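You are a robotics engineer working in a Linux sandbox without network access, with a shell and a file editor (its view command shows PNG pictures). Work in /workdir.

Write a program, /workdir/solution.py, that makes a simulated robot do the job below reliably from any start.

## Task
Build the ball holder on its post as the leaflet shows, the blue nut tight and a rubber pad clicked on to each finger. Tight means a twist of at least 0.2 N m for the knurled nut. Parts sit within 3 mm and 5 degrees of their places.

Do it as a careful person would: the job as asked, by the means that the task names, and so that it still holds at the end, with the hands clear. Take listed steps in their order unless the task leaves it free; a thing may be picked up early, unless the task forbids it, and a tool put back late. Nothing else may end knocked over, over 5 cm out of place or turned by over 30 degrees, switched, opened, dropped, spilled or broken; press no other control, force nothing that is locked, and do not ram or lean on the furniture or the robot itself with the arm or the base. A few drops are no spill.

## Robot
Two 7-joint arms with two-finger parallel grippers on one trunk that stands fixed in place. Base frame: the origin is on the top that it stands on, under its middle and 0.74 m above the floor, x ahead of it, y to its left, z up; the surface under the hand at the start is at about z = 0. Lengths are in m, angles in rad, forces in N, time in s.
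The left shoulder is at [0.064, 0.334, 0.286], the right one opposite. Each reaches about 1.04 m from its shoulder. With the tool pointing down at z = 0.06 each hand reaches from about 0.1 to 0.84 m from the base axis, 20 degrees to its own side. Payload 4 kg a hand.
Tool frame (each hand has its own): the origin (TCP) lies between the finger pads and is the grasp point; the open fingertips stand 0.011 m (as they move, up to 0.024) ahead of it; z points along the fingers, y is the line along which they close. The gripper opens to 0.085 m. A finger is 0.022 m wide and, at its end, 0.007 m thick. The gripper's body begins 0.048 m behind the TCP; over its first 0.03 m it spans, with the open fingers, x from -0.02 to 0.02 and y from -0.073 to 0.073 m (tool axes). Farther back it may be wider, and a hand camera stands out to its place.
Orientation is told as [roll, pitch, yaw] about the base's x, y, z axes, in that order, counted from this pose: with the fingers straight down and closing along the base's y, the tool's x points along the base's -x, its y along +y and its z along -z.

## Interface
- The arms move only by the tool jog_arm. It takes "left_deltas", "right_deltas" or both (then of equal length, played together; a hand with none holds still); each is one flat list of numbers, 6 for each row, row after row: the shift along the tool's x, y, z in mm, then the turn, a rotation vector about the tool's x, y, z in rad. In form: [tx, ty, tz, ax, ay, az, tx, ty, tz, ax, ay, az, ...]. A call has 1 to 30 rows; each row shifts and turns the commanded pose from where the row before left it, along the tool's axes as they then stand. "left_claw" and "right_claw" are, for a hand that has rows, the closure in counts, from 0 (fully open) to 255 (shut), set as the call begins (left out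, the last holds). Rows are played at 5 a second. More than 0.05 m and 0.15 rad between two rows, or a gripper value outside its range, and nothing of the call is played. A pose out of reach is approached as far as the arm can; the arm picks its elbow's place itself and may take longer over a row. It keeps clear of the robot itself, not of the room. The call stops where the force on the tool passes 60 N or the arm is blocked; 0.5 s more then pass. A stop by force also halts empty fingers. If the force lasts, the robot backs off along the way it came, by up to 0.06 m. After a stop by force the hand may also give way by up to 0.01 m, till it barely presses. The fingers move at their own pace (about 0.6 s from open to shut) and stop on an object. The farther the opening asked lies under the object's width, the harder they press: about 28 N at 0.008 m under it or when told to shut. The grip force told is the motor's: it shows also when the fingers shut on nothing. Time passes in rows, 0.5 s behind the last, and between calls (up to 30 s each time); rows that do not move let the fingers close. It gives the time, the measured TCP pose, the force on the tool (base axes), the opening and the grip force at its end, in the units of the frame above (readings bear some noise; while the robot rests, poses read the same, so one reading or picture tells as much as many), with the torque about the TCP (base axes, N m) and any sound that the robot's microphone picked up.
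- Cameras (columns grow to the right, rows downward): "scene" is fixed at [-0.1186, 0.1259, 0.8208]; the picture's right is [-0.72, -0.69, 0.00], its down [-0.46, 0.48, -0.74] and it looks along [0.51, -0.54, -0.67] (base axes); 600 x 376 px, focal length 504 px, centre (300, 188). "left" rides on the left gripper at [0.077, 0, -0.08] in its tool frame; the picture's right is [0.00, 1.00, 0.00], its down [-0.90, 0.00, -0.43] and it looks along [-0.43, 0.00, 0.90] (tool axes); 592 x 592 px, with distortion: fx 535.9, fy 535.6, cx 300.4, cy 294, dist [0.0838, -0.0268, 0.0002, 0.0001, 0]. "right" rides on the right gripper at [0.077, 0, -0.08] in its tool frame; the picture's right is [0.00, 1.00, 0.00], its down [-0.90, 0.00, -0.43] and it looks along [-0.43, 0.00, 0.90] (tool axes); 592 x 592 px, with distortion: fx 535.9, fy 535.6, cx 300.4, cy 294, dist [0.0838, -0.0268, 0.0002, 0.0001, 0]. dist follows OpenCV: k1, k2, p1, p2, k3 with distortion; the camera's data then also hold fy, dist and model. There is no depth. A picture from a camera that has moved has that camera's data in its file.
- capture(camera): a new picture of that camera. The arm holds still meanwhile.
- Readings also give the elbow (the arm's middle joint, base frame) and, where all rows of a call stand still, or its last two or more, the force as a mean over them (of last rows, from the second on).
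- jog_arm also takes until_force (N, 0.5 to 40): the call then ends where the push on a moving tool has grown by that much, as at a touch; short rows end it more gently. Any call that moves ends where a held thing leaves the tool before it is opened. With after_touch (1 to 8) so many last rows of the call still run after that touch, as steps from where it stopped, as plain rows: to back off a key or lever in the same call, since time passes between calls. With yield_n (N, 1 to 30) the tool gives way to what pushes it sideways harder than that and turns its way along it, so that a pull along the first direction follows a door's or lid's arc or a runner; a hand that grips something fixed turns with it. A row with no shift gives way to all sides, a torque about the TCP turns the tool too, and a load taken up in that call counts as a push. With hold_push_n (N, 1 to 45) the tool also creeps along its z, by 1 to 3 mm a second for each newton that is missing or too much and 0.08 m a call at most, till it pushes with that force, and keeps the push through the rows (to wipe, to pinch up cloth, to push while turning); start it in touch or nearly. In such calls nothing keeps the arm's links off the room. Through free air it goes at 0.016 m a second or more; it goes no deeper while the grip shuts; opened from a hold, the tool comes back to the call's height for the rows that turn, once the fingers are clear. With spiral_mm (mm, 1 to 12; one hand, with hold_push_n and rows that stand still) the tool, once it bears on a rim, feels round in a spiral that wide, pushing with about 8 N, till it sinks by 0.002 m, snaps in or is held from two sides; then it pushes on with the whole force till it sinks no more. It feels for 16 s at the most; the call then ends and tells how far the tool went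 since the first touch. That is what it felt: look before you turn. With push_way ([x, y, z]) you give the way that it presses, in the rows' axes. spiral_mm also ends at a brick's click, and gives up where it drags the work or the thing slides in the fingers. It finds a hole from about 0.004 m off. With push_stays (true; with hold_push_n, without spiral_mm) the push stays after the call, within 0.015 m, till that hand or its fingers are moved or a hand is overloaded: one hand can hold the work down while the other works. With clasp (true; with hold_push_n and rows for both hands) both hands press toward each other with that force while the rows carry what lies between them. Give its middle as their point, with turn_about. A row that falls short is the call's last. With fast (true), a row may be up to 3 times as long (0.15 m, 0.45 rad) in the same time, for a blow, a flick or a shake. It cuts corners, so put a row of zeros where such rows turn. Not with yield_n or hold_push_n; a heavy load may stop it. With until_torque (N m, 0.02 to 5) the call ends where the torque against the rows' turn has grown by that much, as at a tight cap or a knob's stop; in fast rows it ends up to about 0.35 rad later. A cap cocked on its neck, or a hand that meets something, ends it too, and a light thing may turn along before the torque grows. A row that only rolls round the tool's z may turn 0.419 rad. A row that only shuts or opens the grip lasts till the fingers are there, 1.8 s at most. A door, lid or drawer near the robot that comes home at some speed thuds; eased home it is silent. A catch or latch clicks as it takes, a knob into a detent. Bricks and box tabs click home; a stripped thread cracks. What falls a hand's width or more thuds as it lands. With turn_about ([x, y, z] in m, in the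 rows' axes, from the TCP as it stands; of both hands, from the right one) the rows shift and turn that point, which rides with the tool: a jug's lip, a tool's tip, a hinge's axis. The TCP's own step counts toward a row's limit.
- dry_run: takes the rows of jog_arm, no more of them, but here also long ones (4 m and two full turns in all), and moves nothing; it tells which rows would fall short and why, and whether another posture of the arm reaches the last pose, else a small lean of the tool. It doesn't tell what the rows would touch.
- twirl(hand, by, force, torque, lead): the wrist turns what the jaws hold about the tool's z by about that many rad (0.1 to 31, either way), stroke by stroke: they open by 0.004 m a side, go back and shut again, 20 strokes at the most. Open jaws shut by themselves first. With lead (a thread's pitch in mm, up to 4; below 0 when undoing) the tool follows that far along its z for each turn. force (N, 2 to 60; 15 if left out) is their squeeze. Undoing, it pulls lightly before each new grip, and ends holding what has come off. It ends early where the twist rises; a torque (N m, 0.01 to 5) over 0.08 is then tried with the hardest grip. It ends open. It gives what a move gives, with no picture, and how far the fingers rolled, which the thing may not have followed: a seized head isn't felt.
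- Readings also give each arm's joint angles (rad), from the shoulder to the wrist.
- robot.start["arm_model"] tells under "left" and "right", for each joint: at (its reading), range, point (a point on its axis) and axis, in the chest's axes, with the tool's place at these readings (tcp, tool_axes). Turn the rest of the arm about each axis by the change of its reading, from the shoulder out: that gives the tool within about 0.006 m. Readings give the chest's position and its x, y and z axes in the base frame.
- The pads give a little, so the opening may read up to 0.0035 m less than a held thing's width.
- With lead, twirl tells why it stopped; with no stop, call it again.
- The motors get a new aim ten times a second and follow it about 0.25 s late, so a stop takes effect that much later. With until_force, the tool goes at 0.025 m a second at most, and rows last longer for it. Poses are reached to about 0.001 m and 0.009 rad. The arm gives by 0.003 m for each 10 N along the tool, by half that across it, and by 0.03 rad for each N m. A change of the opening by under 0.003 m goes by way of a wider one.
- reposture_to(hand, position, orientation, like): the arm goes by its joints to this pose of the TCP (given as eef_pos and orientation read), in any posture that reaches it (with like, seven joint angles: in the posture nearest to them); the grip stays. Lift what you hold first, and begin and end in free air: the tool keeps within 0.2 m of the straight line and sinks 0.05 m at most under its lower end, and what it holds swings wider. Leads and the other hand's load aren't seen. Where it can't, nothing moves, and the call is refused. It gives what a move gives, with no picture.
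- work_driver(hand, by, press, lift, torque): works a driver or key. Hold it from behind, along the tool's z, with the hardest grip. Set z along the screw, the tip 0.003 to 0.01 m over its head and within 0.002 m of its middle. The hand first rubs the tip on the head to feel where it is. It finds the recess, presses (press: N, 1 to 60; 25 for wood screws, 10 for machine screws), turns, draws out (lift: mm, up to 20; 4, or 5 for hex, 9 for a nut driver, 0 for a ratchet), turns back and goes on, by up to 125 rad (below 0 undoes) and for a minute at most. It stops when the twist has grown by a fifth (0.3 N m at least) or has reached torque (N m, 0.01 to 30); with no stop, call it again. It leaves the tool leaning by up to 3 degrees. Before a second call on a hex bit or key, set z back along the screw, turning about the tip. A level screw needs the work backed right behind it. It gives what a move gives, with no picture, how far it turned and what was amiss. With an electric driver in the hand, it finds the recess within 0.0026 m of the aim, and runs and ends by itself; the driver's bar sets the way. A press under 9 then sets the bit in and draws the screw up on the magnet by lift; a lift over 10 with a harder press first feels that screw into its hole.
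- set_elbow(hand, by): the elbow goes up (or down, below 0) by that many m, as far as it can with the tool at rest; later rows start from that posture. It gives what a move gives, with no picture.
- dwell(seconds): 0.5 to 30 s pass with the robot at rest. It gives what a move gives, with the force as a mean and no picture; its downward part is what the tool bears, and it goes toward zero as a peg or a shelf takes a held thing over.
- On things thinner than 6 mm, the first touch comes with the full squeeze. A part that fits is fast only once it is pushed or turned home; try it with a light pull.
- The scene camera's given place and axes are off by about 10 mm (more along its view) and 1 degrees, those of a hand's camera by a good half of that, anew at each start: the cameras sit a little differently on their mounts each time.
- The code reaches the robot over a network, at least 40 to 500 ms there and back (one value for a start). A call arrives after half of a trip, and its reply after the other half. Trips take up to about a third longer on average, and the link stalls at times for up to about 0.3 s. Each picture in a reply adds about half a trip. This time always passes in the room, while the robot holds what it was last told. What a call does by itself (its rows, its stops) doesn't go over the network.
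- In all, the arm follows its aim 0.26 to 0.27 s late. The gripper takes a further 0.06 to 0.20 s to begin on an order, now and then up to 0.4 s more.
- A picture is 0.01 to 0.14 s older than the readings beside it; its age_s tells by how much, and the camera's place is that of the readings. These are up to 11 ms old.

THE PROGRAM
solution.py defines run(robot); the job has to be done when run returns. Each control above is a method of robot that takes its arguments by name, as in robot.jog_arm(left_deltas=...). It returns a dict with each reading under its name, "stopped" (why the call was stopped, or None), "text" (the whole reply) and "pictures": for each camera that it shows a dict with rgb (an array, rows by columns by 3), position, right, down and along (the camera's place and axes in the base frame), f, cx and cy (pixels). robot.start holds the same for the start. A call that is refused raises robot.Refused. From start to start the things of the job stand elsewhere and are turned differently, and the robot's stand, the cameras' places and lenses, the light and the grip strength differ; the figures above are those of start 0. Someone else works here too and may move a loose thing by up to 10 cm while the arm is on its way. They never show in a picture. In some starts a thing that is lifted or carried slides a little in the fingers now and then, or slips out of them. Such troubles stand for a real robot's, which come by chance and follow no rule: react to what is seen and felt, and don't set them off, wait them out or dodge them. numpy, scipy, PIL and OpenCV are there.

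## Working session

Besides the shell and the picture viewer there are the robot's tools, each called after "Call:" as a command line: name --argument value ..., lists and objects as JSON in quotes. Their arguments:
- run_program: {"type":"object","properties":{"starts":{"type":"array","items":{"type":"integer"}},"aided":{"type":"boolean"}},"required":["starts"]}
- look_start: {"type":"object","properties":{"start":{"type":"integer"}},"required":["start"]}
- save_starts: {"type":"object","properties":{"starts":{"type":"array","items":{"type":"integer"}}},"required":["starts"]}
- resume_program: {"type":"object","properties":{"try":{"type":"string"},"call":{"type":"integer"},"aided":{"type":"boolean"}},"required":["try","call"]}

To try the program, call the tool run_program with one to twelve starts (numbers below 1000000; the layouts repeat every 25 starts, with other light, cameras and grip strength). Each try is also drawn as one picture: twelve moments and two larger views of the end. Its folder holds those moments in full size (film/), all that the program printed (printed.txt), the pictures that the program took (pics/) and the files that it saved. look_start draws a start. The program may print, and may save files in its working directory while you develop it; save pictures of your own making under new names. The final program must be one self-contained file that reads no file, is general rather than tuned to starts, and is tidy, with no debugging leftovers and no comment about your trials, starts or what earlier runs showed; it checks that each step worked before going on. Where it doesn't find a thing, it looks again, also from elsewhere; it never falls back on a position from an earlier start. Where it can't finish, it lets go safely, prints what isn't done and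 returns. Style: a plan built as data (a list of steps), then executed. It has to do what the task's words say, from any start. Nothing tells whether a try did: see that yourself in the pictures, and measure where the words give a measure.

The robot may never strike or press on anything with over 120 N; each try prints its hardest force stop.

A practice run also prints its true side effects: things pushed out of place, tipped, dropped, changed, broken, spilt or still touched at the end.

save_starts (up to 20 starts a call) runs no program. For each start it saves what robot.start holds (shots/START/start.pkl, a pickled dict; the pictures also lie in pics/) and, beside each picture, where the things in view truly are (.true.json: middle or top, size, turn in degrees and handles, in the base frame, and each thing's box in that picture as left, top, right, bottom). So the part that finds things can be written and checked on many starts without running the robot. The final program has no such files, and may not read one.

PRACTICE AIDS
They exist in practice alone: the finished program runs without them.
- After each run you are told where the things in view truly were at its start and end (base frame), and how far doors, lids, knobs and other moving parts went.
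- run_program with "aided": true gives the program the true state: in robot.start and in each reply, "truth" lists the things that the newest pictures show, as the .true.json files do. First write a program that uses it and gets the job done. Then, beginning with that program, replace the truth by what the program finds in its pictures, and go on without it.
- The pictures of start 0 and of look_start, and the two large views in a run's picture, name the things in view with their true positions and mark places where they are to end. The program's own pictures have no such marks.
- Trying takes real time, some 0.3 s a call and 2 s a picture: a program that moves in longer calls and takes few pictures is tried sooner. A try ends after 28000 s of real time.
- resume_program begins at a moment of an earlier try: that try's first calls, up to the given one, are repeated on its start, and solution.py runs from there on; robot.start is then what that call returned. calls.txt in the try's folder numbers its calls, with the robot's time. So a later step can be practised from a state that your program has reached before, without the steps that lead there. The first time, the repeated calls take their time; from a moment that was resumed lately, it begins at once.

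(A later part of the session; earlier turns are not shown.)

```bash
cd /workdir && cat src/e_hand.py
```

```text
# ---------------------------------------------------------------- moving a hand

JOINT_LEVERS = np.array([700, 700, 500, 600, 300, 330, 110])
TRAVEL_MARGIN = 12.0
# By how much the margins are lessened, one after the other, where no way keeps them.
EASES = (0, 1, 2, 3)
GUARD = 5.0
STILL = [np.zeros(6)]

# A way to one of several goals: its number, and the posture from which the tool goes straight to it.
Way = namedtuple("Way", "cost hand number posture")


class Dropped(Setback):
    """The part has left the fingers."""


class Unrecognised(Setback):
    """The picture does not show the part as expected."""


class Blocked(Setback):
    """The hand or the arm has met something on its way."""


class OutOfReach(Setback):
    """No arm has a free way there."""


class Hand:
    """One arm with its gripper and camera."""

    def __init__(self, cell, side):
        self.cell, self.side, self.arm = cell, side, Arm(side)
        self.column = placed(ARM_COLUMN, shift(*self.arm.shoulder[:2], 0))
        self.mount = inv(self.tool) @ told_pose(cell.readings["pictures"][side])
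        self.rest = self.posture
        self.mat = None
        self.load = self.hold = self.grips = self.taken_from = None
        self.held_width = 0.0
        self.has_heard_snap = False
        self.dead_ends = []

    def read(self, name):
        return np.array(self.cell.readings[f"{self.side}_{name}"], float)

    @property
    def tool(self):
        pose = shift(*(1000 * self.read("eef_pos")))
        pose[:3, :3] = Rotation.from_euler("xyz", self.read("orientation")).as_matrix()
        return pose @ DOWN

    @property
    def posture(self):
        return self.read("joint angles")

    @property
    def opening(self):
        return 1000 * float(self.read("width"))

    @property
    def other(self):
        return next(hand for hand in self.cell.hands if hand is not self)

    def order(self, control, **arguments):
        """Call a control and return why it stopped, if it did."""
        self.cell.readings = getattr(self.cell.robot, control)(**arguments)
        self.has_heard_snap |= "snap" in self.cell.readings["text"]
        if self.load:
            self.load.pose = self.tool @ self.hold
            if self.opening < self.held_width - 4:
                self.cell.things.remove(self.load)
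                self.load = None
                raise Dropped("the part left the fingers")
        return self.cell.readings["stopped"]

    def jog(self, rows, opening=None, **guards):
        if opening is not None:
            guards[f"{self.side}_claw"] = int(round(255 * (1 - min(opening / FULL_OPENING, 1))))
        return self.order("jog_arm", **{f"{self.side}_deltas": np.ravel(rows).tolist()}, **guards)

    def rows_to(self, goal, stride):
        """Rows that take the tool straight to the goal."""
        pose = self.tool
        way, spin = at(goal) - at(pose), step_of(inv(pose) @ goal)[3:]
        count = min(int(max(norm(way) / stride, norm(spin) / 0.1)) + 1, 26)
        rows = []
        for _ in range(count):
            rows.append(np.r_[way @ pose[:3, :3], spin] / count)
            pose = pose @ nudge(rows[-1])
        return rows

    def glide(self, goal, opening=None, stride=25, **guards):
        """Go straight to the goal through free air and come to rest; only at the very end may the tool touch."""
        if self.jog(self.rows_to(goal, stride) + STILL, opening, **guards) and apart(self.tool, goal) > 2:
            raise Blocked(f"the hand met something: {self.cell.readings['stopped']}")

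    def settle(self, goal, **guards):
        """Glide to the goal and take up what is left of the way; short moves overshoot."""
        self.glide(goal, **guards)
        if apart(self.tool, goal) > 0.7:
            self.glide(self.tool @ nudge(0.6 * step_of(inv(self.tool) @ goal)), **guards)

    def press(self, depth, stride, force):
        """Go down by that much, or till something bears the tool with that force."""
        self.jog(self.rows_to(raised(self.tool, -depth), stride), until_force=force)

    def feel_round(self, radius, force):
        """Slide the load round on the rim that it bears on till it sinks, and push it on down."""
        self.jog(3 * STILL, hold_push_n=force, push_way=(-self.tool[2, :3]).tolist(), spiral_mm=radius)

    def roll(self, angle, **guards):
        """Turn the load about its own axis, which lies along the tool's."""
        count = int(abs(angle) / 0.4) + 1
        self.jog(count * [[0, 0, 0, 0, 0, angle / count]] + STILL, turn_about=(at(self.hold) / 1000).tolist(), **guards)

    def unwind(self):
        """Turn the last joint back, so that it has room to screw something on."""
        posture = self.posture
        posture[6] = self.arm.sign * max(self.arm.sign * posture[6], -0.6)
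        self.travel(posture)

    def weigh(self):
        self.order("dwell", seconds=2)
        return -self.read("mean force")[2]

    def look(self):
        picture = self.cell.robot.capture(camera=self.side)["pictures"][self.side]
        view = View(picture, self.tool @ self.mount, carry(self.tool, jaw_blocks(self.opening)), self.mat)
        record(self, view)  # dev
        return view

    def balls(self, opening, load=None, hold=None):
        """Balls in the tool's frame that fill the gripper and its load."""
        carried = [carry_balls(hold, balls_of(load.kind))] if load else []
        return np.vstack([BODY_BALLS, jaw_balls(opening)] + carried)

    def other_arm(self):
        other = self.other
        posture = other.rest if self.cell.active is other else other.posture
        return np.vstack([other.arm.link_balls(posture), carry_balls(other.arm.tool(posture), other.balls(85))])

    def tool_room(self, tools, balls, ignore):
        balls = carry_balls(tools, balls)
        solids = self.cell.solids(ignore) + self.column + self.other.column
        return np.minimum(clearance(balls, solids), ball_clearance(balls, self.other_arm()))

    def link_room(self, postures):
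        links, body = self.arm.link_balls(postures), carry_balls(self.arm.tool(postures), BODY_BALLS)
        folded = norm(links[..., :4, None, :3] - body[..., None, :, :3]) - links[..., :4, None, 3] - body[..., None, :, 3]
        around = clearance(links, self.cell.solids([self.load, self.other.load]) + self.other.column + [BENCH_TOP])
        return np.minimum.reduce([folded.min((-1, -2)), around, ball_clearance(links, self.other_arm())]) - 8

    def rooms(self, postures):
        """How clear the gripper and its load are of things and of the bench, and how clear the links are."""
        tools, balls = self.arm.tool(postures), self.balls(self.opening, self.load, self.hold)
        return np.stack([self.tool_room(tools, balls, [self.load]), clearance(carry_balls(tools, balls), [BENCH_TOP]),
                         self.link_room(postures)], -1)

    def ways(self, chains, costs, balls, ignore=(), start=None, ease=0.0):
        """The ways along chains of poses that straight moves join, cheapest first; ease lessens the margins."""
        if not len(costs):
            return
        chains = np.array(chains)
        postures = self.arm.solve(chains)
        spare = slack(postures).min(0)
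        cost = (costs[:, None] + effort(self.posture if start is None else start, postures[0])
                + 0.4 * np.abs(postures[0, ..., 2]) + 5 * np.maximum(0.35 - spare, 0)
                + 3 * np.maximum(0.3 - np.abs(postures[..., 5]).min(0), 0) + (postures[0, ..., 5] < 0))
        cost[(spare < 0.1 - 0.03 * ease) | ~(np.abs(postures - postures[0]).max((0, -1)) < 0.9 + 0.1 * ease)] = np.inf
        for dead_end in self.dead_ends if ease < EASES[-1] else ():
            cost[effort(dead_end, postures[0]) < 0.4] = np.inf
        order = np.argsort(cost.min(1))[:np.isfinite(cost.min(1)).sum()]
        for batch in (order[first:first + 40] for first in range(0, len(order), 40)):
            stops = chains[:, batch]
            tools = np.vstack([stops[:1], *(np.linspace(a, b, 4)[1:] for a, b in zip(stops, stops[1:]))])
            room = self.tool_room(tools, balls, ignore) + ease
            is_free = (room[0] > TRAVEL_MARGIN) & (room.min(0) > 0.5)
            is_free &= clearance(carry_balls(stops, balls[balls[:, 3] > 0]), [BENCH_TOP]).min(0) > 0.3 - ease
            totals = cost[batch] + np.where(is_free, 0.2 * np.maximum(10 - room.min(0), 0), np.inf)[:, None]
            rows, branches = np.unravel_index(np.argsort(totals, None)[:np.isfinite(totals).sum()], totals.shape)
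            if len(rows):
                is_free = self.link_room(postures[:, batch[rows], branches]).min(0) > TRAVEL_MARGIN + 3 - 3 * ease
                for row, branch in zip(rows[is_free], branches[is_free]):
                    yield Way(totals[row, branch], self, batch[row], postures[0, batch[row], branch])

    def ways_to(self, poses, costs):
        """The ways to poses in free air."""
        return self.ways([poses], costs, self.balls(self.opening, self.load, self.hold), [self.load])

    def withdraw(self):
        """Go straight up or back, if that gives the gripper more room to swing."""
        up, back = grid([0, 20, 45, 80], [0, 20, 45])
        share = np.linspace(0, 1, 6)[:, None]
        tools = raised(backed(self.tool, share * back), share * up)
        options = self.arm.solve(tools, self.posture[2:3])
        change = np.nan_to_num(effort(self.posture, options), nan=9.0)
        postures = np.take_along_axis(options, change.argmin(-1)[..., None, None], -2)[..., 0, :]
        is_reached = (slack(postures[1:]).min(0) > 0.03) & (change.min(-1).max(0) < 1)
        rooms = np.minimum(self.rooms(np.nan_to_num(postures)), TRAVEL_MARGIN + 2)
        cost = (up + back) / 30 + 3 * (rooms[0] - rooms.min(0))[:, :2].sum(1) - rooms[-1].sum(1)
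        best = np.where(is_reached, cost, np.inf).argmin()
        if best:
            self.glide(tools[-1, best], until_force=GUARD)

    def detours(self, start, goal, scatter):
        """Free postures above and around the direct way, and that many scattered near each of its ends."""
        between = np.linspace(start, goal, 5)
        options = self.arm.solve(shift(*grid([0, -90], [0], [40, 110, 220]))[:, None] @ self.arm.tool(between))
        cost = np.where(slack(options) > 0.08, effort(between[:, None], options), np.inf)
        lifted = np.take_along_axis(options, cost.argmin(-1)[..., None, None], -2)[np.isfinite(cost.min(-1)), 0]
        swing, lean, bend = grid([-0.4, 0.2, 0.7], [0.1, 0.45], [1.1, 1.7])
        high = np.c_[swing, lean, 0 * swing, bend]
        near = np.random.default_rng(0).normal(0, 0.25, (scatter, 7))
        found = np.vstack([lifted, start + near, goal + near]
                          + [np.c_[high, np.tile(q[4:], (len(high), 1))] for q in between[::2]])
        return found[(slack(found) > 0.05) & (self.rooms(found).min(1) > TRAVEL_MARGIN)]

    def route(self, goal, scatter=0):
        """The postures of the cheapest free way to the goal."""
        start = self.posture
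        nodes = np.vstack([start, goal, self.detours(start, goal, scatter)])
        margins = np.minimum(self.rooms(nodes) - 1.5, TRAVEL_MARGIN)
        to_goal = effort(nodes, goal)
        queue, done = [(0.0, 0.0, (0,))], set()
        while queue:
            _, cost, path = heapq.heappop(queue)
            node = path[-1]
            leg = list(path[-2:])
            if node in done or (node and not self.is_free(*nodes[leg], margins[leg].min(0))):
                continue
            if node == 1:
                return nodes[list(path[1:])]
            done.add(node)
            for other, more in enumerate(effort(nodes[node], nodes) + 0.25):
                heapq.heappush(queue, (cost + more + to_goal[other], cost + more, path + (other,)))
        if scatter:
            self.dead_ends.append(goal)
            raise Setback("no free way for the arm")
        return self.route(goal, 60)

    def is_free(self, start, goal, margins):
        postures = np.linspace(start, goal, int(np.abs(goal - start) @ JOINT_LEVERS / 18) + 7)
        return all((self.rooms(part) >= margins).all() for part in (postures[3::6], postures))

    def swing(self, start, goal):
        """Go by the joints, in legs that the arm accepts and over which the tool stays near a straight line."""
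        path, pose = at(self.arm.tool(np.linspace(start, goal, 11))), self.arm.tool(goal)
        bow = norm(path - np.linspace(path[0], path[-1], 11)).max()
        if bow < 130 and path[:, 2].min() > path[[0, -1], 2].min() - 35:
            try:
                if self.order("reposture_to", hand=self.side, position=(at(pose) / 1000).tolist(), like=goal.tolist(),
                              orientation=Rotation.from_matrix((pose @ DOWN)[:3, :3]).as_euler("xyz").tolist()):
                    raise Blocked(f"the arm met something: {self.cell.readings['stopped']}")
                return
            except self.cell.robot.Refused:
                if np.abs(goal - start).max() < 0.15:
                    raise
        self.swing(start, (start + goal) / 2)
        self.swing((start + goal) / 2, goal)

    def travel(self, goal):
        """Go to a posture by a free way, after the other arm has made room."""
        if self.cell.active is not self:
            self.other.travel(self.other.rest)
            self.cell.active = self
        if np.abs(goal - self.posture).max() > 0.07 or apart(self.arm.tool(goal), self.tool) > 3:
            self.withdraw()
            if abs(self.posture[2]) > 1.1 or self.link_room(self.posture) < 0:
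                self.order("set_elbow", hand=self.side, by=0.3)
            for posture in self.route(goal):
                start = self.posture
                try:
                    self.swing(start, posture)
                except Blocked:
                    self.swing(self.posture, start)
                    raise


def cheapest(ways_by_hand):
    """The cheapest of the hands' ways; changing hands costs extra."""
    firsts = [way for way in (next(iter(ways), None) for ways in ways_by_hand) if way]
    if not firsts:
        raise OutOfReach("no way to reach it")
    return min(firsts, key=lambda way: way.cost + 3 * (way.hand is not way.hand.cell.active))
```

```bash
cd /workdir && cat src/f_cell.py
```

```text
# ---------------------------------------------------------------- finding things

WANTED = {STAND.name: 2, HUB.name: 1, FINGER.name: 6, DISC.name: 1, NUT.name: 1, PAD.name: 6}
LEAST_SUPPORT = 0.6
OVERVIEW = [(-130, 280), (130, 280), (130, 0), (-130, 0), (-130, -280), (130, -280)]
SECOND_LOOKS = [(0, -430), (-220, -350), (-220, -120), (0, -140), (200, -140), (200, 140), (0, 140), (-220, 120),
                (-220, 350), (0, 400)]
SEAT_HEIGHTS = {HUB.name: COLLAR_TOP, DISC.name: DISC_SEAT, NUT.name: NUT_SEAT}
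# How far a part that is built in may be shifted and turned from where it was last known.
SEAT_PLAY = {HUB.name: (0.3, 0.3, 1, 0, 0, 0.05), FINGER.name: (0.3, 0.3, 1, 0.01, 0.02, 0.04),
             DISC.name: (0.5, 0.5, 2, 0, 0, 0), NUT.name: (0.2, 0.2, 5, 0, 0, 0), PAD.name: (1, 1, 1, 0, 0, 0)}


class Cell:
    """The robot and all that is known about its bench."""

    def __init__(self, robot):
        self.robot, self.readings = robot, robot.start
        self.hands = [Hand(self, "right"), Hand(self, "left")]
        self.active = self.hands[1]
        self.workers = []
        self.things = []

    @property
    def post(self):
        return self.fitted(POST)[0]

    def fitted(self, kind):
        return [thing for thing in self.things if thing.kind is kind and thing.is_fitted]

    def loose(self, kind):
        return [thing for thing in self.things if thing.kind is kind and not thing.is_fitted]

    def others(self, *but):
        return [thing for thing in self.things if thing not in but]

    def solids(self, ignore=()):
        around = placed(SURROUNDINGS + ([] if self.fitted(LEAFLET) else ANY_LEAFLET), shift(*at(self.post.pose)))
        return CAMERA_POLE + around + [solid for thing in self.others(*ignore) for solid in thing.solids]


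def look_at(hands, target, distance, lean=0.0, yaw=None, aside=0.0):
    """Look at the target with one of the hands, as near to that lean and yaw as can be."""
    leans, sides, yaws = grid([0, 0.25, 0.5, 0.75], angles(6), angles(12))
    leans, sides, yaws = (a[(leans > 0) | (sides == 0)] for a in (leans, sides, yaws))
    cameras = shift(*target) @ rz(sides) @ ry(leans) @ rz(yaws - sides) @ DOWN @ shift(aside, abs(aside) / 2, -distance)
    costs = 6 * np.abs(leans - lean) + (0 if yaw is None else 3 * np.abs(wrapped(yaws - yaw)))
    way = cheapest(hand.ways_to(cameras @ inv(hand.mount), costs) for hand in hands)
    way.hand.travel(way.posture)
    way.hand.jog(STILL, None if way.hand.load else FULL_OPENING)
    return way.hand, way.hand.look()


def best_match(view, skyline, kind, guesses, spread, slop=4.0, frame=None):
    found = max((match(view, skyline, kind, guess, spread, frame, slop) for guess in guesses), key=lambda m: m.support)
    return match(view, skyline, kind, found.pose, spread, frame, 1.5)


def posts_in(view, centre, span):
    skyline = view.skyline()
    found = [best_match(view, skyline, POST, guesses[:2], (5, 5, 10, 0.02, 0.02, 0.2))
             for guesses in spot(view, skyline, POST, centre, span, 0.3)]
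    return sorted((m for m in found if m.support > 0.45 and norm(at(m.pose)) > 140), key=lambda m: -m.support)


def find_post(cell):
    """Find the post roughly, and give each arm a place to rest."""
    picture = cell.robot.capture(camera="scene")["pictures"]["scene"]
    found = posts_in(View(picture, told_pose(picture)), (300, -200), 550)
    for hand in cell.hands:
        found = found or posts_in(hand.look(), at(hand.tool), 450)
    if not found:
        for hand in cell.hands:
            hand.glide(shift(-40, -50 * hand.arm.sign, 30) @ hand.tool, until_force=10)
        raise Setback("the post is not in view")
    cell.things = [Thing(POST, levelled(found[0].pose, 0), True)]
    for hand in cell.hands[::-1]:
        side = cell.post.pose[1, 3] - 430 * hand.arm.sign
        side = min(side, -330) if hand.side == "right" else max(side, 330)
        x, y, yaw = grid([200, 280, 360], side + hand.arm.sign * np.array([-40, 0, 60, 250]), angles(8))
        hand.rest = cheapest([hand.ways_to(shift(x, y, 400) @ rz(yaw) @ DOWN, np.abs(y - side) / 40)]).posture
        if hand is cell.active:
            hand.travel(hand.rest)
    log("post", at(cell.post.pose), found[0].support)


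def calibrate(cell, hand):
    """Find where the hand's camera truly sits, and the post with it, from several views of the plate."""
    views, tools, sights = [], [], []
    yaw = None
    for distance, lean, aside in ((330, 0, 0), (310, 0, 85), (190, 0.25, 0), (310, 0, -85), (220, 0.5, 0), (180, 0, 0)):
        _, view = look_at([hand], at(cell.post.pose), distance, lean, yaw, aside)
        if yaw is None:
            yaw, turning = yaw_of(view.pose @ DOWN), -np.sign(hand.posture[6]) * hand.arm.sign
        yaw += 0.7 * turning
        found = posts_in(view, at(cell.post.pose), 130)
        if found:
            views.append(view)
            tools.append(hand.tool)
            sights.append(found[0])
            if len(views) == 1 and not cell.workers:
                cell.post.pose = levelled(found[0].pose, 0)
        log("calib", hand.side, distance, hand.posture, found and (at(found[0].pose), found[0].support))
    if len(views) < 4:
        raise Setback("the plate was not seen often enough")

    def plate_from(tool, numbers):
        return inv(tool @ hand.mount @ nudge(numbers[:6])) @ shift(*numbers[6:8], 0) @ cell.post.pose @ rz(numbers[8])

    def misses(numbers):
        corners = POST.pieces[0].points
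        return np.ravel([view.pixels(carry(plate_from(tool, numbers), corners)) - view.project(carry(m.pose, corners))
                         for view, tool, m in zip(views, tools, sights)])

    rough = least_squares(misses, np.zeros(9), loss="soft_l1", x_scale="jac").x
    fine, support, _ = fit_outlines(
        [(view, view.skyline(), POST, lambda n, tool=tool: plate_from(tool, rough + n)) for view, tool in zip(views, tools)],
        (3, 3, 3, 0.01, 0.01, 0.01, 3, 3, 0.02), (5, 4, 3, 2.5, 2.5))
    numbers = rough + fine
    log("calibrated", hand.side, numbers * [1, 1, 1, 1e3, 1e3, 1e3, 1, 1, 1e3], fine[:3], support)
    if support < 0.6:
        raise Setback("the views of the plate do not agree")
    hand.mount = hand.mount @ nudge(numbers[:6])
    hand.mat = np.median([view.mat for view in views], 0)
    cell.post.pose = shift(*numbers[6:8], 0) @ cell.post.pose @ rz(numbers[8])
    log("post", at(cell.post.pose), yaw_of(cell.post.pose) / DEG)
    cell.workers.append(hand)


def calibrate_cameras(cell):
    """Calibrate each hand that can work at the post."""
    for hand in cell.hands:
        above = raised(cell.post.pose, 150) @ rz(angles(4)) @ DOWN
        if hand not in cell.workers and (slack(hand.arm.solve(above)) > 0.15).any():
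            calibrate(cell, hand)


def leaflet_in(views, post):
    """The leaflet's pose: where its white border and the bench beside it show best."""
    def rim(out):
        foot = np.c_[np.full(17, -max(out, 0)), np.linspace(-200, 200, 17), np.zeros(17)]
        sides = np.c_[np.zeros(16), np.repeat([-210 - out, 210 + out], 8), np.tile(np.linspace(10, 150, 8), 2)]
        return np.vstack([foot + max(-out, 0) * LEAFLET_FACE[:3, 2], carry(LEAFLET_FACE, sides)])

    points, signs = np.vstack([rim(-7), rim(10)]), np.repeat([1, -1], 33)
    charts = [cv2.blur(view.likeness(LEAFLET) + 1, (7, 7)) * (view.skyline() < 0) for view in views]
    best = shift(*(at(post.pose) + [250, 0, 0]))
    for dx, dy, dyaw in ((80, 180, 0.35), (10, 20, 0.05)):
        x, y, yaw = grid(np.linspace(-dx, dx, 17), np.linspace(-dy, dy, 25), np.linspace(-dyaw, dyaw, 15))
        poses = best @ shift(x, y, 0) @ rz(yaw)
        scores = sum(sample(chart, view.project(carry(poses, points))) @ signs for chart, view in zip(charts, views))
        best = poses[scores.argmax()]
    return best if scores.max() > 25 else None


def bore_darkness(view, kind, pose):
    """How much darker than its rim a round part's bore is; 0 if none faces the camera."""
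    for piece in (kind.pieces[number] for number in shown_pieces(kind, at(inv(pose) @ view.pose))):
        if piece.role == HOLE:
            rings = piece.points * np.array([[[0.5, 0.5, 1]], [[1.4, 1.4, 1]]])
            inner, outer = sample(view.tone, view.project(carry(pose, rings)))[..., 2].mean(1)
            return outer - inner
    return 0.0


def tumbled_match(view, skyline, kind, guesses, slop):
    """Fit a small round part. It lies as it was last known to, else upright, unless it is plainly seen not to."""
    def merit(m):
        return m.support + 0.5 * min(bore_darkness(view, kind, m.pose), 0.6)

    floor = guesses[0][2, 3] - grounded(kind, guesses[0])[2, 3]
    lies = shift(*Thing(kind, guesses[0]).middle[:2], floor) @ kind.rests
    usual = best_match(view, skyline, kind, guesses if len(guesses) == 1 else lies[:1], FLAT, slop)
    toward_eye = at(view.pose) - at(usual.pose)
    if usual.seen < 0.9 or toward_eye[2] < 0.8 * norm(toward_eye):
        return usual
    others = [match(view, skyline, kind, lie, FLAT, slop=slop) for lie in lies[:2 if usual.support > 0.9 else None]]
    other = best_match(view, skyline, kind, [max(others, key=merit).pose], FLAT, 2)
    log("lie", kind.name, tilt_of(usual.pose), usual.support, merit(usual), tilt_of(other.pose), other.support, merit(other)) if merit(other) > merit(usual) - 0.05 and abs(tilt_of(usual.pose) - tilt_of(other.pose)) > 0.1 else None
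    return other if other.support > 0.7 and merit(other) > merit(usual) + 0.1 else usual


def loose_match(cell, view, skyline, kind, guesses, slop):
    """Fit a part that lies about. A finger may lie any way up, with its belly on the bench or propped up."""
    if kind in (NUT, PAD):
        return tumbled_match(view, skyline, kind, guesses, slop)
    if kind is not FINGER:
        return best_match(view, skyline, kind, guesses, FLAT, slop)
    props = [solid for thing in cell.loose(STAND) + [cell.post] for solid in thing.solids]
    if len(guesses) == 1:
        guesses = guesses[0] @ SPINDLE @ rz(np.array([0, -20, 20]) * DEG) @ inv(SPINDLE)
    is_propped = clearance(carry_balls(guesses[0], balls_of(FINGER)), props) < 4
    if not is_propped:
        rays = at(view.pose) - at(guesses @ BELLY)
        guesses = shift(*(rays.T * (BELLY_RADIUS - at(guesses @ BELLY)[:, 2]) / rays[:, 2])) @ guesses
    return best_match(view, skyline, kind, guesses, (5, 5, 3 if is_propped else 0, 0.15, 0.15, 0.15), slop)


def sightings(cell, view, kind, known, span):
    """How the known parts of a kind show in a view, and all such parts around its middle, best first."""
    def is_plain(m):
        return m.support > (LEAST_SUPPORT if kind is not FINGER and tilt_of(m.pose) > 0.5 else 0.88)

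    skyline = view.skyline(cell.others(*known))
    centre = at(view.pose) - view.pose[:3, 2] * view.pose[2, 3] / min(view.pose[2, 2], -0.5)
    found = [loose_match(cell, view, skyline, kind, thing.pose[None], 3) for thing in known]
    for guesses in spot(view, np.where(skyline > 25, skyline, 0), kind, centre, span):
        middle = Thing(kind, guesses[0]).middle
        if not any(is_plain(m) and norm(Thing(kind, m.pose).middle - middle) < 12 for m in found):
            ray = at(view.pose) - middle
            floor = sample(skyline, view.project(middle[None])[None])[0, 0].clip(0, STAND_HEIGHT) * (kind is not STAND)
            found.append(loose_match(cell, view, skyline, kind, shift(*(ray * floor / ray[2])) @ guesses, 4))
    return found[:len(known)], sorted(found, key=lambda m: -m.support * min(m.seen + 0.2, 1))


def notice(cell, view, span=300):
    """Bring what is known about the loose parts up to date with a view."""
    for kind in (KINDS[name] for name in WANTED):
        known = [t for t in cell.loose(kind) if view.holds(view.project(t.middle[None]), -20).all()
                 and all(t is not hand.load for hand in cell.hands)]
        checks, found = sightings(cell, view, kind, known, span)
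        gone = [t for t, m in zip(known, checks) if m.seen > 0.75 and m.support < LEAST_SUPPORT]
        taken = []
        for m in found:
            middle, distance = Thing(kind, m.pose).middle, apart(view.pose, m.pose) / max(m.seen, 0.01)
            if m.support < LEAST_SUPPORT or m.seen < 0.55 or any(norm(middle - other) < 19 for other in taken):
                continue
            taken.append(middle)
            same = [t for t in cell.loose(kind) if norm(t.middle - middle) < 19]
            if not same and is_on_bench(cell, middle, gone):
                same = sorted(gone, key=lambda t: norm(t.middle - middle)) or [Thing(kind, m.pose)]
                cell.things = cell.others(same[0]) + same[:1]
                log("new", kind.name, middle, m.support, m.seen, len(gone))
            if same and (same[0] in gone or distance < 1.2 * same[0].seen_from):
                same[0].pose, same[0].seen_from = m.pose, distance
                gone = [t for t in gone if t is not same[0]]
        cell.things = cell.others(*gone)
        if gone:  # dev
            log("gone", kind.name, [t.middle for t in gone])


def is_on_bench(cell, middle, ignore):
    """Whether a sighting lies on this station's bench, and not inside something else."""
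    return clearance(np.r_[middle, 0][None], cell.solids(ignore)) > 0 and abs(middle[1] - cell.post.pose[1, 3]) < 540


def missing(cell):
    counts = Counter(thing.kind.name for thing in cell.things)
    return [name for name, count in WANTED.items() if counts[name] < count]


def bench_views(cell, places, distance, lean=0.0):
    """Views of places, given from the post; places that cannot be looked at are left out."""
    for x, y in at(cell.post.pose)[:2] + np.array(places):
        try:
            yield look_at(cell.workers, (max(x, 130), y, 0), distance, lean)[1]
        except Setback as setback:
            log("no view of", x, y, setback)
            continue


def search(cell, places, distance, lean=0.0):
    """Look at one place after another as long as a part is missing."""
    for place in places:
        for view in bench_views(cell, [place], distance, lean) if missing(cell) else ():
            notice(cell, view)


def survey(cell):
    """Look the bench over for the leaflet and the parts, and again from elsewhere for any that is missing."""
    views = list(bench_views(cell, OVERVIEW, 450))
    leaflet = None if cell.fitted(LEAFLET) else leaflet_in(views, cell.post)
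    if leaflet is not None:
        cell.things.append(Thing(LEAFLET, leaflet, True))
    for view in views:
        notice(cell, view)
    search(cell, SECOND_LOOKS, 380, 0.25)
    log("survey", Counter(thing.kind.name for thing in cell.things))


def open_seats(cell, kind):
    """The places on the holder, as far as it is built, that still wait for a part of a kind."""
    if kind is FINGER:
        seats = [socket for hub in cell.fitted(HUB) for socket in hub.pose @ SOCKETS]
    elif kind is PAD:
        seats = [shift(*at(finger.pose @ PEG)) for finger in cell.fitted(FINGER)]
    else:
        seats = [levelled(cell.post.pose, SEAT_HEIGHTS[kind.name]) @ rz(PI / 6)] if kind.name in SEAT_HEIGHTS else []
    taken = [thing.pose for thing in cell.things if thing.kind is kind]
    return np.reshape([seat for seat in seats if all(apart(seat, pose) > 15 for pose in taken)], (-1, 4, 4))


def seated_match(cell, view, thing):
    above = [other for other in cell.others(thing) if other.kind is not POST and other.middle[2] > thing.middle[2] - 5]
    return match(view, view.skyline(above), thing.kind, thing.pose, SEAT_PLAY[thing.kind.name], thing.pose)


def look_at_holder(cell):
    return look_at(cell.workers, at(raised(cell.post.pose, 90)), 230)[1]


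def search_holder(cell):
    """See whether a missing part has come to sit in its seat. A pad there has not been heard to click, so it is loose."""
    seats = [(KINDS[name], seat) for name in missing(cell) for seat in open_seats(cell, KINDS[name])]
    view = look_at_holder(cell) if seats else None
    for kind, seat in seats:
        fits = [seated_match(cell, view, Thing(kind, raised(seat, height))) for height in (0, 4, 8)]
        found = max(fits, key=lambda m: m.support)
        log("seat", kind.name, found.support, found.seen, at(found.pose) - at(seat))
        if found.support > 0.55 and found.seen > 0.35:
            cell.things.append(Thing(kind, found.pose if kind is PAD else fits[0].pose, kind is not PAD))


def confirm(hand, thing):
    """See that a part sits where it was built in, if need be from elsewhere; returns how it sits."""
    cell, view = hand.cell, hand.look()
    for lean in (0.25, 0.5, None):
        found = seated_match(cell, view, thing)
        log("confirm", thing.kind.name, found.support, found.seen, step_of(inv(thing.pose) @ found.pose) * [1, 1, 1, 57, 57, 57], err(Thing(thing.kind, found.pose)))
        if found.support > 0.4 and found.seen > 0.35:
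            return found.pose
        if lean:
            _, view = look_at(cell.workers, thing.middle, 200, lean)
    cell.things.remove(thing)
    raise Setback(f"the {thing.kind.name} does not sit in its place")
```

```bash
cd /workdir && cat src/g_handling.py
```

```text
# ---------------------------------------------------------------- taking and placing

HOVER, RETREAT = 80.0, 40.0
LEANS = range(-45, 46, 15)
HEEL_WIDTH = 10.4
FINGER_AND_HALF_HUB = 0.55
# How far a part may shift and turn between the jaws, along the tool's axes.
SLIDE = (2, 0.3, 2, 0.003, 0.1, 0.01)

# Tool poses in a part's frame and their costs, the part's width there, and the play beside each open jaw.
Grips = namedtuple("Grips", "tools costs width play")
# Poses that a part may be put in, their costs, from how high it is lowered, and the ease allowed on the way.
Places = namedtuple("Places", "poses costs rise ease", defaults=(0,))

# For each round part: its width, the height where the jaws meet it, and the height of their tips.
ROUND = {HUB.name: (58, 18, 9), DISC.name: (45, 7, 1.8), NUT.name: (27, 12, 3), PAD.name: (21, 11, 2)}


def round_grips(thing, leans=(0,)):
    """Grips across a round part from above."""
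    width, height, lowest = ROUND[thing.kind.name]
    lean, yaw = grid(np.array(leans) * DEG, angles(24))
    depth = (height - lowest - 5 * np.abs(np.sin(lean))) / np.cos(lean)
    tools = shift(0, 0, height) @ rz(yaw) @ ry(lean) @ DOWN @ shift(6 * np.sign(lean), 0, depth - tip_reach(width))
    return Grips(tools, 3 * np.abs(lean), width, 6)


def tipping_grips(thing):
    """Slanting grips on a round part that has fallen over, by which it can be given a quarter turn."""
    width = ROUND[thing.kind.name][0]
    end = shift(0, 0, points_of(thing.kind)[:, 2].max()) @ rx(PI) if is_on_head(thing.pose) else np.eye(4)
    lean, yaw = grid(np.array([90, 65, 53, -37, -25, -90]) * DEG, angles(8))
    tips = shift(np.sign(lean) * (11 * np.cos(lean) + 2 - width / 2), 0, 11 * np.abs(np.sin(lean)) + 2)
    tools = end @ rz(yaw) @ tips @ ry(lean) @ DOWN @ shift(0, 0, -tip_reach(width))
    return Grips(tools, np.abs(np.abs(lean) - PI / 4), width, 6)


def cross_grips(thing, axis=BELLY, width=BELLY_WIDTH, offsets=(0,)):
    """Grips across a length that lies about level; offsets move the jaws along it."""
    up = (thing.pose @ axis)[2, :2]
    lean, roll, flip, offset = grid(np.array(LEANS) * DEG, np.array([-15, 0, 15]) * DEG, [0, PI], offsets)
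    tools = (axis @ rz(np.arctan2(up[1], up[0]) + roll) @ ry(-PI / 2 - lean)
             @ shift((offset - 4 * np.sign(lean)).clip(-8, 8), 0, 5.5 - tip_reach(width)) @ rz(PI - flip))
    jaws = np.vstack([jaw_balls(width + 2), jaw_balls(width + 10)])
    short = (0.8 - clearance(carry_balls(thing.pose @ tools, jaws), [BENCH_TOP])).clip(0, 2.5)
    tools = inv(thing.pose) @ raised(thing.pose @ tools, short)
    costs = 1.5 * np.abs(lean) + 1.5 * np.abs(roll) + 0.4 * flip + 0.3 * short + np.abs(offset) / 8
    closing = clearance(carry_balls(tools, jaws), thing.kind.solids)
    coming = clearance(carry_balls(backed(tools, np.arange(0, 21, 4)[:, None]), jaw_balls(width + 10)), thing.kind.solids)
    return Grips(tools, np.where((closing > 0) & (coming.min(0) > 1), costs, np.inf), width, 5)


def loose_grips(thing):
    """The ways of gripping a part that only has to be moved, the surest first."""
    if thing.kind is not FINGER:
        return [tipping_grips if lies_badly(thing) else partial(round_grips, leans=LEANS)]
    return [partial(cross_grips, axis=axis, width=width, offsets=(0, -8, 8))
            for axis, width in ((BELLY, BELLY_WIDTH), (TENON, 9.6), (PEG @ shift(0, 0, 4.5), 7.8))]


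def contact_of(tool, opening):
    return tool @ shift(0, 0, tip_reach(opening) - 6)


def gripper_balls(grips):
    return np.vstack([BODY_BALLS, jaw_balls(grips.width), jaw_balls(grips.width + 2 * grips.play)])


def placing_ways(hand, thing, hold, grips, places, start=None):
    tools = places.poses @ inv(hold)
    return hand.ways([raised(tools, places.rise), tools, backed(tools, RETREAT)], places.costs, gripper_balls(grips),
                     [thing], start, places.ease)


def taking_ways(hand, thing, grips, places):
    """The ways to take a thing so that it can be put in one of the places, cheapest first."""
    tools, onward, ways = thing.pose @ grips.tools, {}, []
    costs = grips.costs - 3 * is_before(hand, tools)
    for way in hand.ways([backed(tools, HOVER), tools], costs, gripper_balls(grips), [thing], ease=places.ease):
        if len(ways) >= 4 and way.cost > ways[0].cost:
            break
        if way.number not in onward:
            hold = inv(grips.tools[way.number])
            onward[way.number] = next(placing_ways(hand, thing, hold, grips, places, way.posture), None)
            if onward[way.number]:
                ways.append(way._replace(cost=way.cost + onward[way.number].cost))
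    return sorted(ways, key=lambda way: way.cost)


def is_before(hand, tools):
    """Which of these tool poses lie straight ahead of the hand."""
    steps = inv(hand.tool) @ backed(tools, HOVER)
    return (norm(at(steps)) < 14) & (np.trace(steps, axis1=1, axis2=2) > 2 + 2 * np.cos(0.17))


def take(cell, thing, grips_for, places):
    """Take a thing so that it can be put in one of the places; returns the hand."""
    looked = None
    for _ in range(5):
        grips = grips_for(thing)
        way = cheapest(taking_ways(hand, thing, grips, places) for hand in cell.workers)
        hand, tools, before = way.hand, thing.pose @ grips.tools, thing.pose
        if hand is looked and is_before(hand, tools)[way.number]:
            try:
                grasp(hand, thing, tools[way.number], grips)
            except Blocked:
                hand.dead_ends.append(way.posture)
                raise
            return hand
        hand.travel(way.posture)
        hand.jog(STILL, FULL_OPENING)
        looked = hand
        if not thing.is_fitted:
            thing.seen_from = np.inf
            notice(cell, hand.look(), 130)
            log("take", thing.kind.name, hand.side, thing.middle, thing.seen_from, step_of(inv(before) @ thing.pose), way.cost, way.number, err(thing))
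            if thing.seen_from == np.inf:
                cell.things = cell.others(thing)
                raise Setback(f"the {thing.kind.name} is not where it was")
            if abs(tilt_of(thing.pose) - tilt_of(before)) > 0.7:
                raise Setback(f"the {thing.kind.name} lies another way up than it seemed")
    raise Setback(f"the {thing.kind.name} is seen differently each time")


def grasp(hand, thing, goal, grips):
    """Close the jaws on a thing, lift it, and check that it came along."""
    opening = grips.width + 2 * grips.play
    hand.glide(backed(goal, 50), opening)
    hand.settle(goal, until_force=GUARD)
    hand.jog(STILL, 0)
    log("grasp", thing.kind.name, hand.opening, hand.read("wrist_force"))
    if not -3.5 < hand.opening - grips.width < 2.5:
        hand.jog(STILL, opening)
        raise Setback(f"the jaws did not close on the {thing.kind.name}")
    off_centre = (inv(hand.tool) @ contact_of(goal, grips.width))[1, 3]
    hand.load, hand.hold = thing, shift(0, -off_centre, 0) @ inv(hand.tool) @ thing.pose
    hand.grips, hand.held_width, hand.taken_from = grips, hand.opening, thing.pose
    lift(hand, 8)
    hand.glide(backed(hand.tool, 35))
    measure_hold(hand, hand.look())


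def lift(hand, height):
    """Lift the load straight up, and a finger at least out of its socket.

    A tenon that sticks takes the hub along, which is felt by its weight and pushed back.
    """
    sockets = [socket for hub in hand.cell.fitted(HUB) for socket in hub.pose @ SOCKETS if hand.load.kind is FINGER]
    sunk = max([TENON_LENGTH - apart(hand.load.pose, socket) for socket in sockets] + [0])
    goal = raised(hand.tool, max(height, sunk + 3))
    if sunk > 4:
        hand.glide(raised(hand.tool, sunk + 1), stride=5, until_force=20)
        if hand.weigh() > FINGER_AND_HALF_HUB:
            hand.press(sunk + 12, 1, 8)
            hand.cell.things.remove(release(hand))
            raise Setback("the finger sticks in the hub")
    hand.glide(goal, stride=5, until_force=20)


def measure_hold(hand, view):
    """Correct how the load lies in the jaws, if a view shows that it has slid, swung or rolled there."""
    thing, contact = hand.load, contact_of(hand.tool, hand.held_width)
    others = [t for t in hand.cell.others(thing) if t.kind is thing.kind]
    skyline = np.where(view.skyline(others) > -99, 999, view.skyline(hand.cell.fitted(HUB)))
    best = match(view, skyline, thing.kind, thing.pose, np.array(SLIDE) / 8, contact, 0.5)._replace(pose=thing.pose)
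    if best.seen < 0.25 or hand.grips.width == HEEL_WIDTH:
        log("hold unseen", best.seen)
        return
    supports = [best.support]  # dev
    for swings, sinks in (([0, -6, 6], [0, 5]), ([0, -15, 15, -30, 30, -45, 45], [0, 8, 16])):
        swing, sink = grid(swings, sinks)
        sag = -sink[:, None] * contact[2, :3] * [1, 0, 1]
        guesses = contact @ shift(*sag.T) @ ry(swing * DEG) @ inv(contact) @ thing.pose
        slid = best_match(view, skyline, thing.kind, guesses, SLIDE, frame=contact)
        supports.append(slid.support)  # dev
        if slid.seen > 0.25 and slid.support > max(best.support + (0.03 if thing.kind is FINGER else 0.12), 0.45):
            best = slid
        if best.support > 0.5:
            break
    if hand.grips.width == BELLY_WIDTH:
        guesses = best.pose @ SPINDLE @ rz(np.array([0, -12, 12]) * DEG) @ inv(SPINDLE)
        rolled = best_match(view, skyline, FINGER, guesses, (2, 0.3, 2, 0.1, 0.1, 0.1), 2, contact)
        supports.append(rolled.support)  # dev
        if rolled.support > min(max(best.support + 0.02, 0.85), best.support + 0.3):
            best = rolled
    log("hold", thing.kind.name, supports, best.seen, step_of(inv(contact) @ best.pose @ inv(thing.pose) @ contact) * [1, 1, 1, 57, 57, 57], err(Thing(thing.kind, best.pose)))
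    if best.support < 0.3:
        raise Unrecognised(f"the {thing.kind.name} does not lie in the jaws as it was taken")
    thing.pose, hand.hold = best.pose, inv(hand.tool) @ best.pose


def bring_over(hand, places):
    """Carry the load above the best of the places; returns its number."""
    way = cheapest([chain.from_iterable(placing_ways(hand, hand.load, hand.hold, hand.grips, places._replace(ease=ease))
                                        for ease in EASES)])
    hand.travel(way.posture)
    log("carry", way.number, way.cost, hand.posture)
    return way.number


def look_at_load(hand):
    hand.jog(STILL)
    view = hand.look()
    measure_hold(hand, view)
    return view


def tool_for(hand, place, above=0.0):
    """The tool's pose that puts the load that high above a place."""
    return raised(place, above) @ inv(hand.hold)


def height_over(hand, place):
    return hand.load.pose[2, 3] - place[2, 3]


def release(hand):
    """Let go of the load and draw back."""
    thing, hand.load = hand.load, None
    hand.jog(STILL, hand.held_width + 2 * hand.grips.play + 1)
    hand.glide(backed(hand.tool, RETREAT), stride=6, until_force=GUARD)
    return thing


def is_on_edge(finger_pose):
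    """Whether a finger's plane stands upright, where it cannot be gripped firmly enough to be plugged in."""
    return abs(finger_pose[2, 1]) < 0.7


def is_on_head(pose):
    return pose[2, 2] < -0.7


def lies_badly(thing):
    return is_on_edge(thing.pose) if thing.kind is FINGER else tilt_of(thing.pose) > 0.5


def on_its_side(kind):
    return kind.rests[2] @ rz(angles(8))


def ways_to_lie(kind, pose):
    """The poses in which to lay down a part that was taken in that pose; one that lay badly is tipped over."""
    if kind is not FINGER:
        return on_its_side(kind) if is_on_head(pose) else np.eye(4)[None]
    if is_on_edge(pose):
        return np.array([grounded(kind, rx(roll * DEG) @ ry(93 * DEG) @ inv(BELLY)) for roll in (-28, 28)])
    return (shift(10, 0, BELLY_RADIUS) @ ry(84.5 * DEG) @ rz(np.copysign(94 * DEG, pose[2, 1])) @ inv(BELLY))[None]


def free_places(cell, thing, lying):
    """Open spots on the bench, away from the post, where a thing can be laid down in one of these poses."""
    post = at(cell.post.pose)
    x, y = grid(post[0] + np.arange(-180, 181, 30), post[1] + np.arange(-360, 361, 30))
    column = np.array([[0, 0, 0, 50 if thing.kind is FINGER else 25], [0, 0, 170, 80]], float)
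    solids = cell.solids([thing]) + [solid for hand in cell.hands for solid in hand.column]
    room = clearance(carry_balls(shift(x, y, 0), column), solids)
    cost = np.hypot(x - thing.middle[0], y - thing.middle[1]) / 100 - room / 15
    cost[(room < 5) | (np.hypot(x - post[0], y - post[1]) < 160) | (x < 140)] = np.inf
    spots, costs = [], []
    while np.isfinite(cost.min()) and len(spots) < 16:
        spots.append(shift(x[cost.argmin()], y[cost.argmin()], 0))
        costs.append(cost.min())
        cost[np.hypot(x - spots[-1][0, 3], y - spots[-1][1, 3]) < 50] = np.inf
    lying = (rz(angles(8))[:, None] @ lying).reshape(-1, 4, 4)
    return Places((np.reshape(spots, (-1, 1, 4, 4)) @ lying).reshape(-1, 4, 4), np.repeat(costs, len(lying)), 40)


def with_drop(places):
    """The places, and the same a little higher for jaws that reach down past their load."""
    heights = np.array([0, 3, 8])
    poses = raised(places.poses, heights[:, None]).reshape(-1, 4, 4)
    return places._replace(poses=poses, costs=(places.costs + heights[:, None] / 2).ravel())


def lay_down(hand, places):
    """Put the load down on the bench; if it lands on something, a second spot is tried."""
    thing = hand.load
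    for is_last_try in (False, True):
        place = places.poses[bring_over(hand, places)]
        with suppress(Unrecognised):
            look_at_load(hand)
        if not hand.jog(hand.rows_to(tool_for(hand, place, 5), 25) + STILL, until_force=GUARD) or is_last_try:
            break
        hand.glide(raised(hand.tool, 30))
        places = places._replace(costs=np.where(apart(places.poses, place) < 90, 50, places.costs))
    hand.press(height_over(hand, place) + 20, 1, 2)
    log("relay", thing.kind.name, thing.middle, height_over(hand, place))
    release(hand)
    thing.pose, thing.is_fitted, thing.seen_from = grounded(thing.kind, place), False, np.inf
    thing.times_moved += 1
    hand.glide(backed(hand.tool, HOVER - RETREAT), FULL_OPENING, until_force=GUARD)
    notice(hand.cell, hand.look(), 130)


def can_take(cell, thing, grips_for, places):
    return any(taking_ways(hand, thing, grips_for(thing), places) for hand in cell.workers)


def moving_grips(cell, thing, spots):
    """The surest way of gripping by which a thing can be moved to one of these open spots, if there is one."""
    return next((grips_for for grips_for in loose_grips(thing) if can_take(cell, thing, grips_for, with_drop(spots))), None)


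def relay(cell, thing, spots):
    """Move a thing to one of these open spots; returns whether there was a way."""
    grips_for = moving_grips(cell, thing, spots)
    if grips_for:
        lay_down(take(cell, thing, grips_for, with_drop(spots)), with_drop(spots))
    return bool(grips_for)


def handy_places(cell, thing, grips_for, places, lying=None):
    """The open spots from which a thing could be taken to one of the places."""
    lying = ways_to_lie(thing.kind, thing.pose) if lying is None else lying
    spots, grips = free_places(cell, thing, lying), grips_for(Thing(thing.kind, lying[0]))
    costs = np.full(len(spots.poses), np.inf)
    for hand in cell.workers:
        onward = [next(placing_ways(hand, thing, inv(tool), grips, places), None) for tool in grips.tools]
        onward = grips.costs + [way.cost if way else np.inf for way in onward]
        best = np.argsort(onward)[:8]
        tools = (spots.poses[:, None] @ grips.tools[best]).reshape(-1, 4, 4)
        ways = hand.ways([backed(tools, HOVER), tools], (spots.costs[:, None] + onward[best]).ravel(),
                         gripper_balls(grips), [thing], hand.rest)
        for way in islice(ways, 600):
            costs[way.number // 8] = min(costs[way.number // 8], way.cost)
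    return spots._replace(costs=costs, ease=places.ease)


def lay_better(cell, thing, ease):
    """Move a thing to an open spot. A fallen round part that cannot be righted as it lies is first turned about."""
    spots = free_places(cell, thing, ways_to_lie(thing.kind, thing.pose))._replace(ease=ease)
    if relay(cell, thing, spots):
        return True
    return (thing.kind is not FINGER and lies_badly(thing)
            and relay(cell, thing, handy_places(cell, thing, tipping_grips, with_drop(spots), on_its_side(thing.kind))))


def can_fetch(cell, kind, grips_for, places):
    """Whether a loose part of a kind can be brought to one of the places, at once or by way of an open spot."""
    return (any(can_take(cell, thing, grips_for, places) for thing in cell.loose(kind))
            or any(moving_grips(cell, thing, handy_places(cell, thing, grips_for, places)) for thing in cell.loose(kind)))


def fetch(cell, kind, grips_for, places):
    """Take one of the loose parts of a kind; one that cannot be taken where it lies is first moved."""
    things = sorted(cell.loose(kind), key=lambda thing: apart(thing.pose, cell.post.pose))
    for eased in (places._replace(ease=ease) for ease in EASES):
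        for thing in things:
            if can_take(cell, thing, grips_for, eased):
                return take(cell, thing, grips_for, eased)
        for thing in things:
            if relay(cell, thing, handy_places(cell, thing, grips_for, eased)):
                return take(cell, thing, grips_for, eased)
    raise OutOfReach(f"no {kind.name} can be brought to its place")
```

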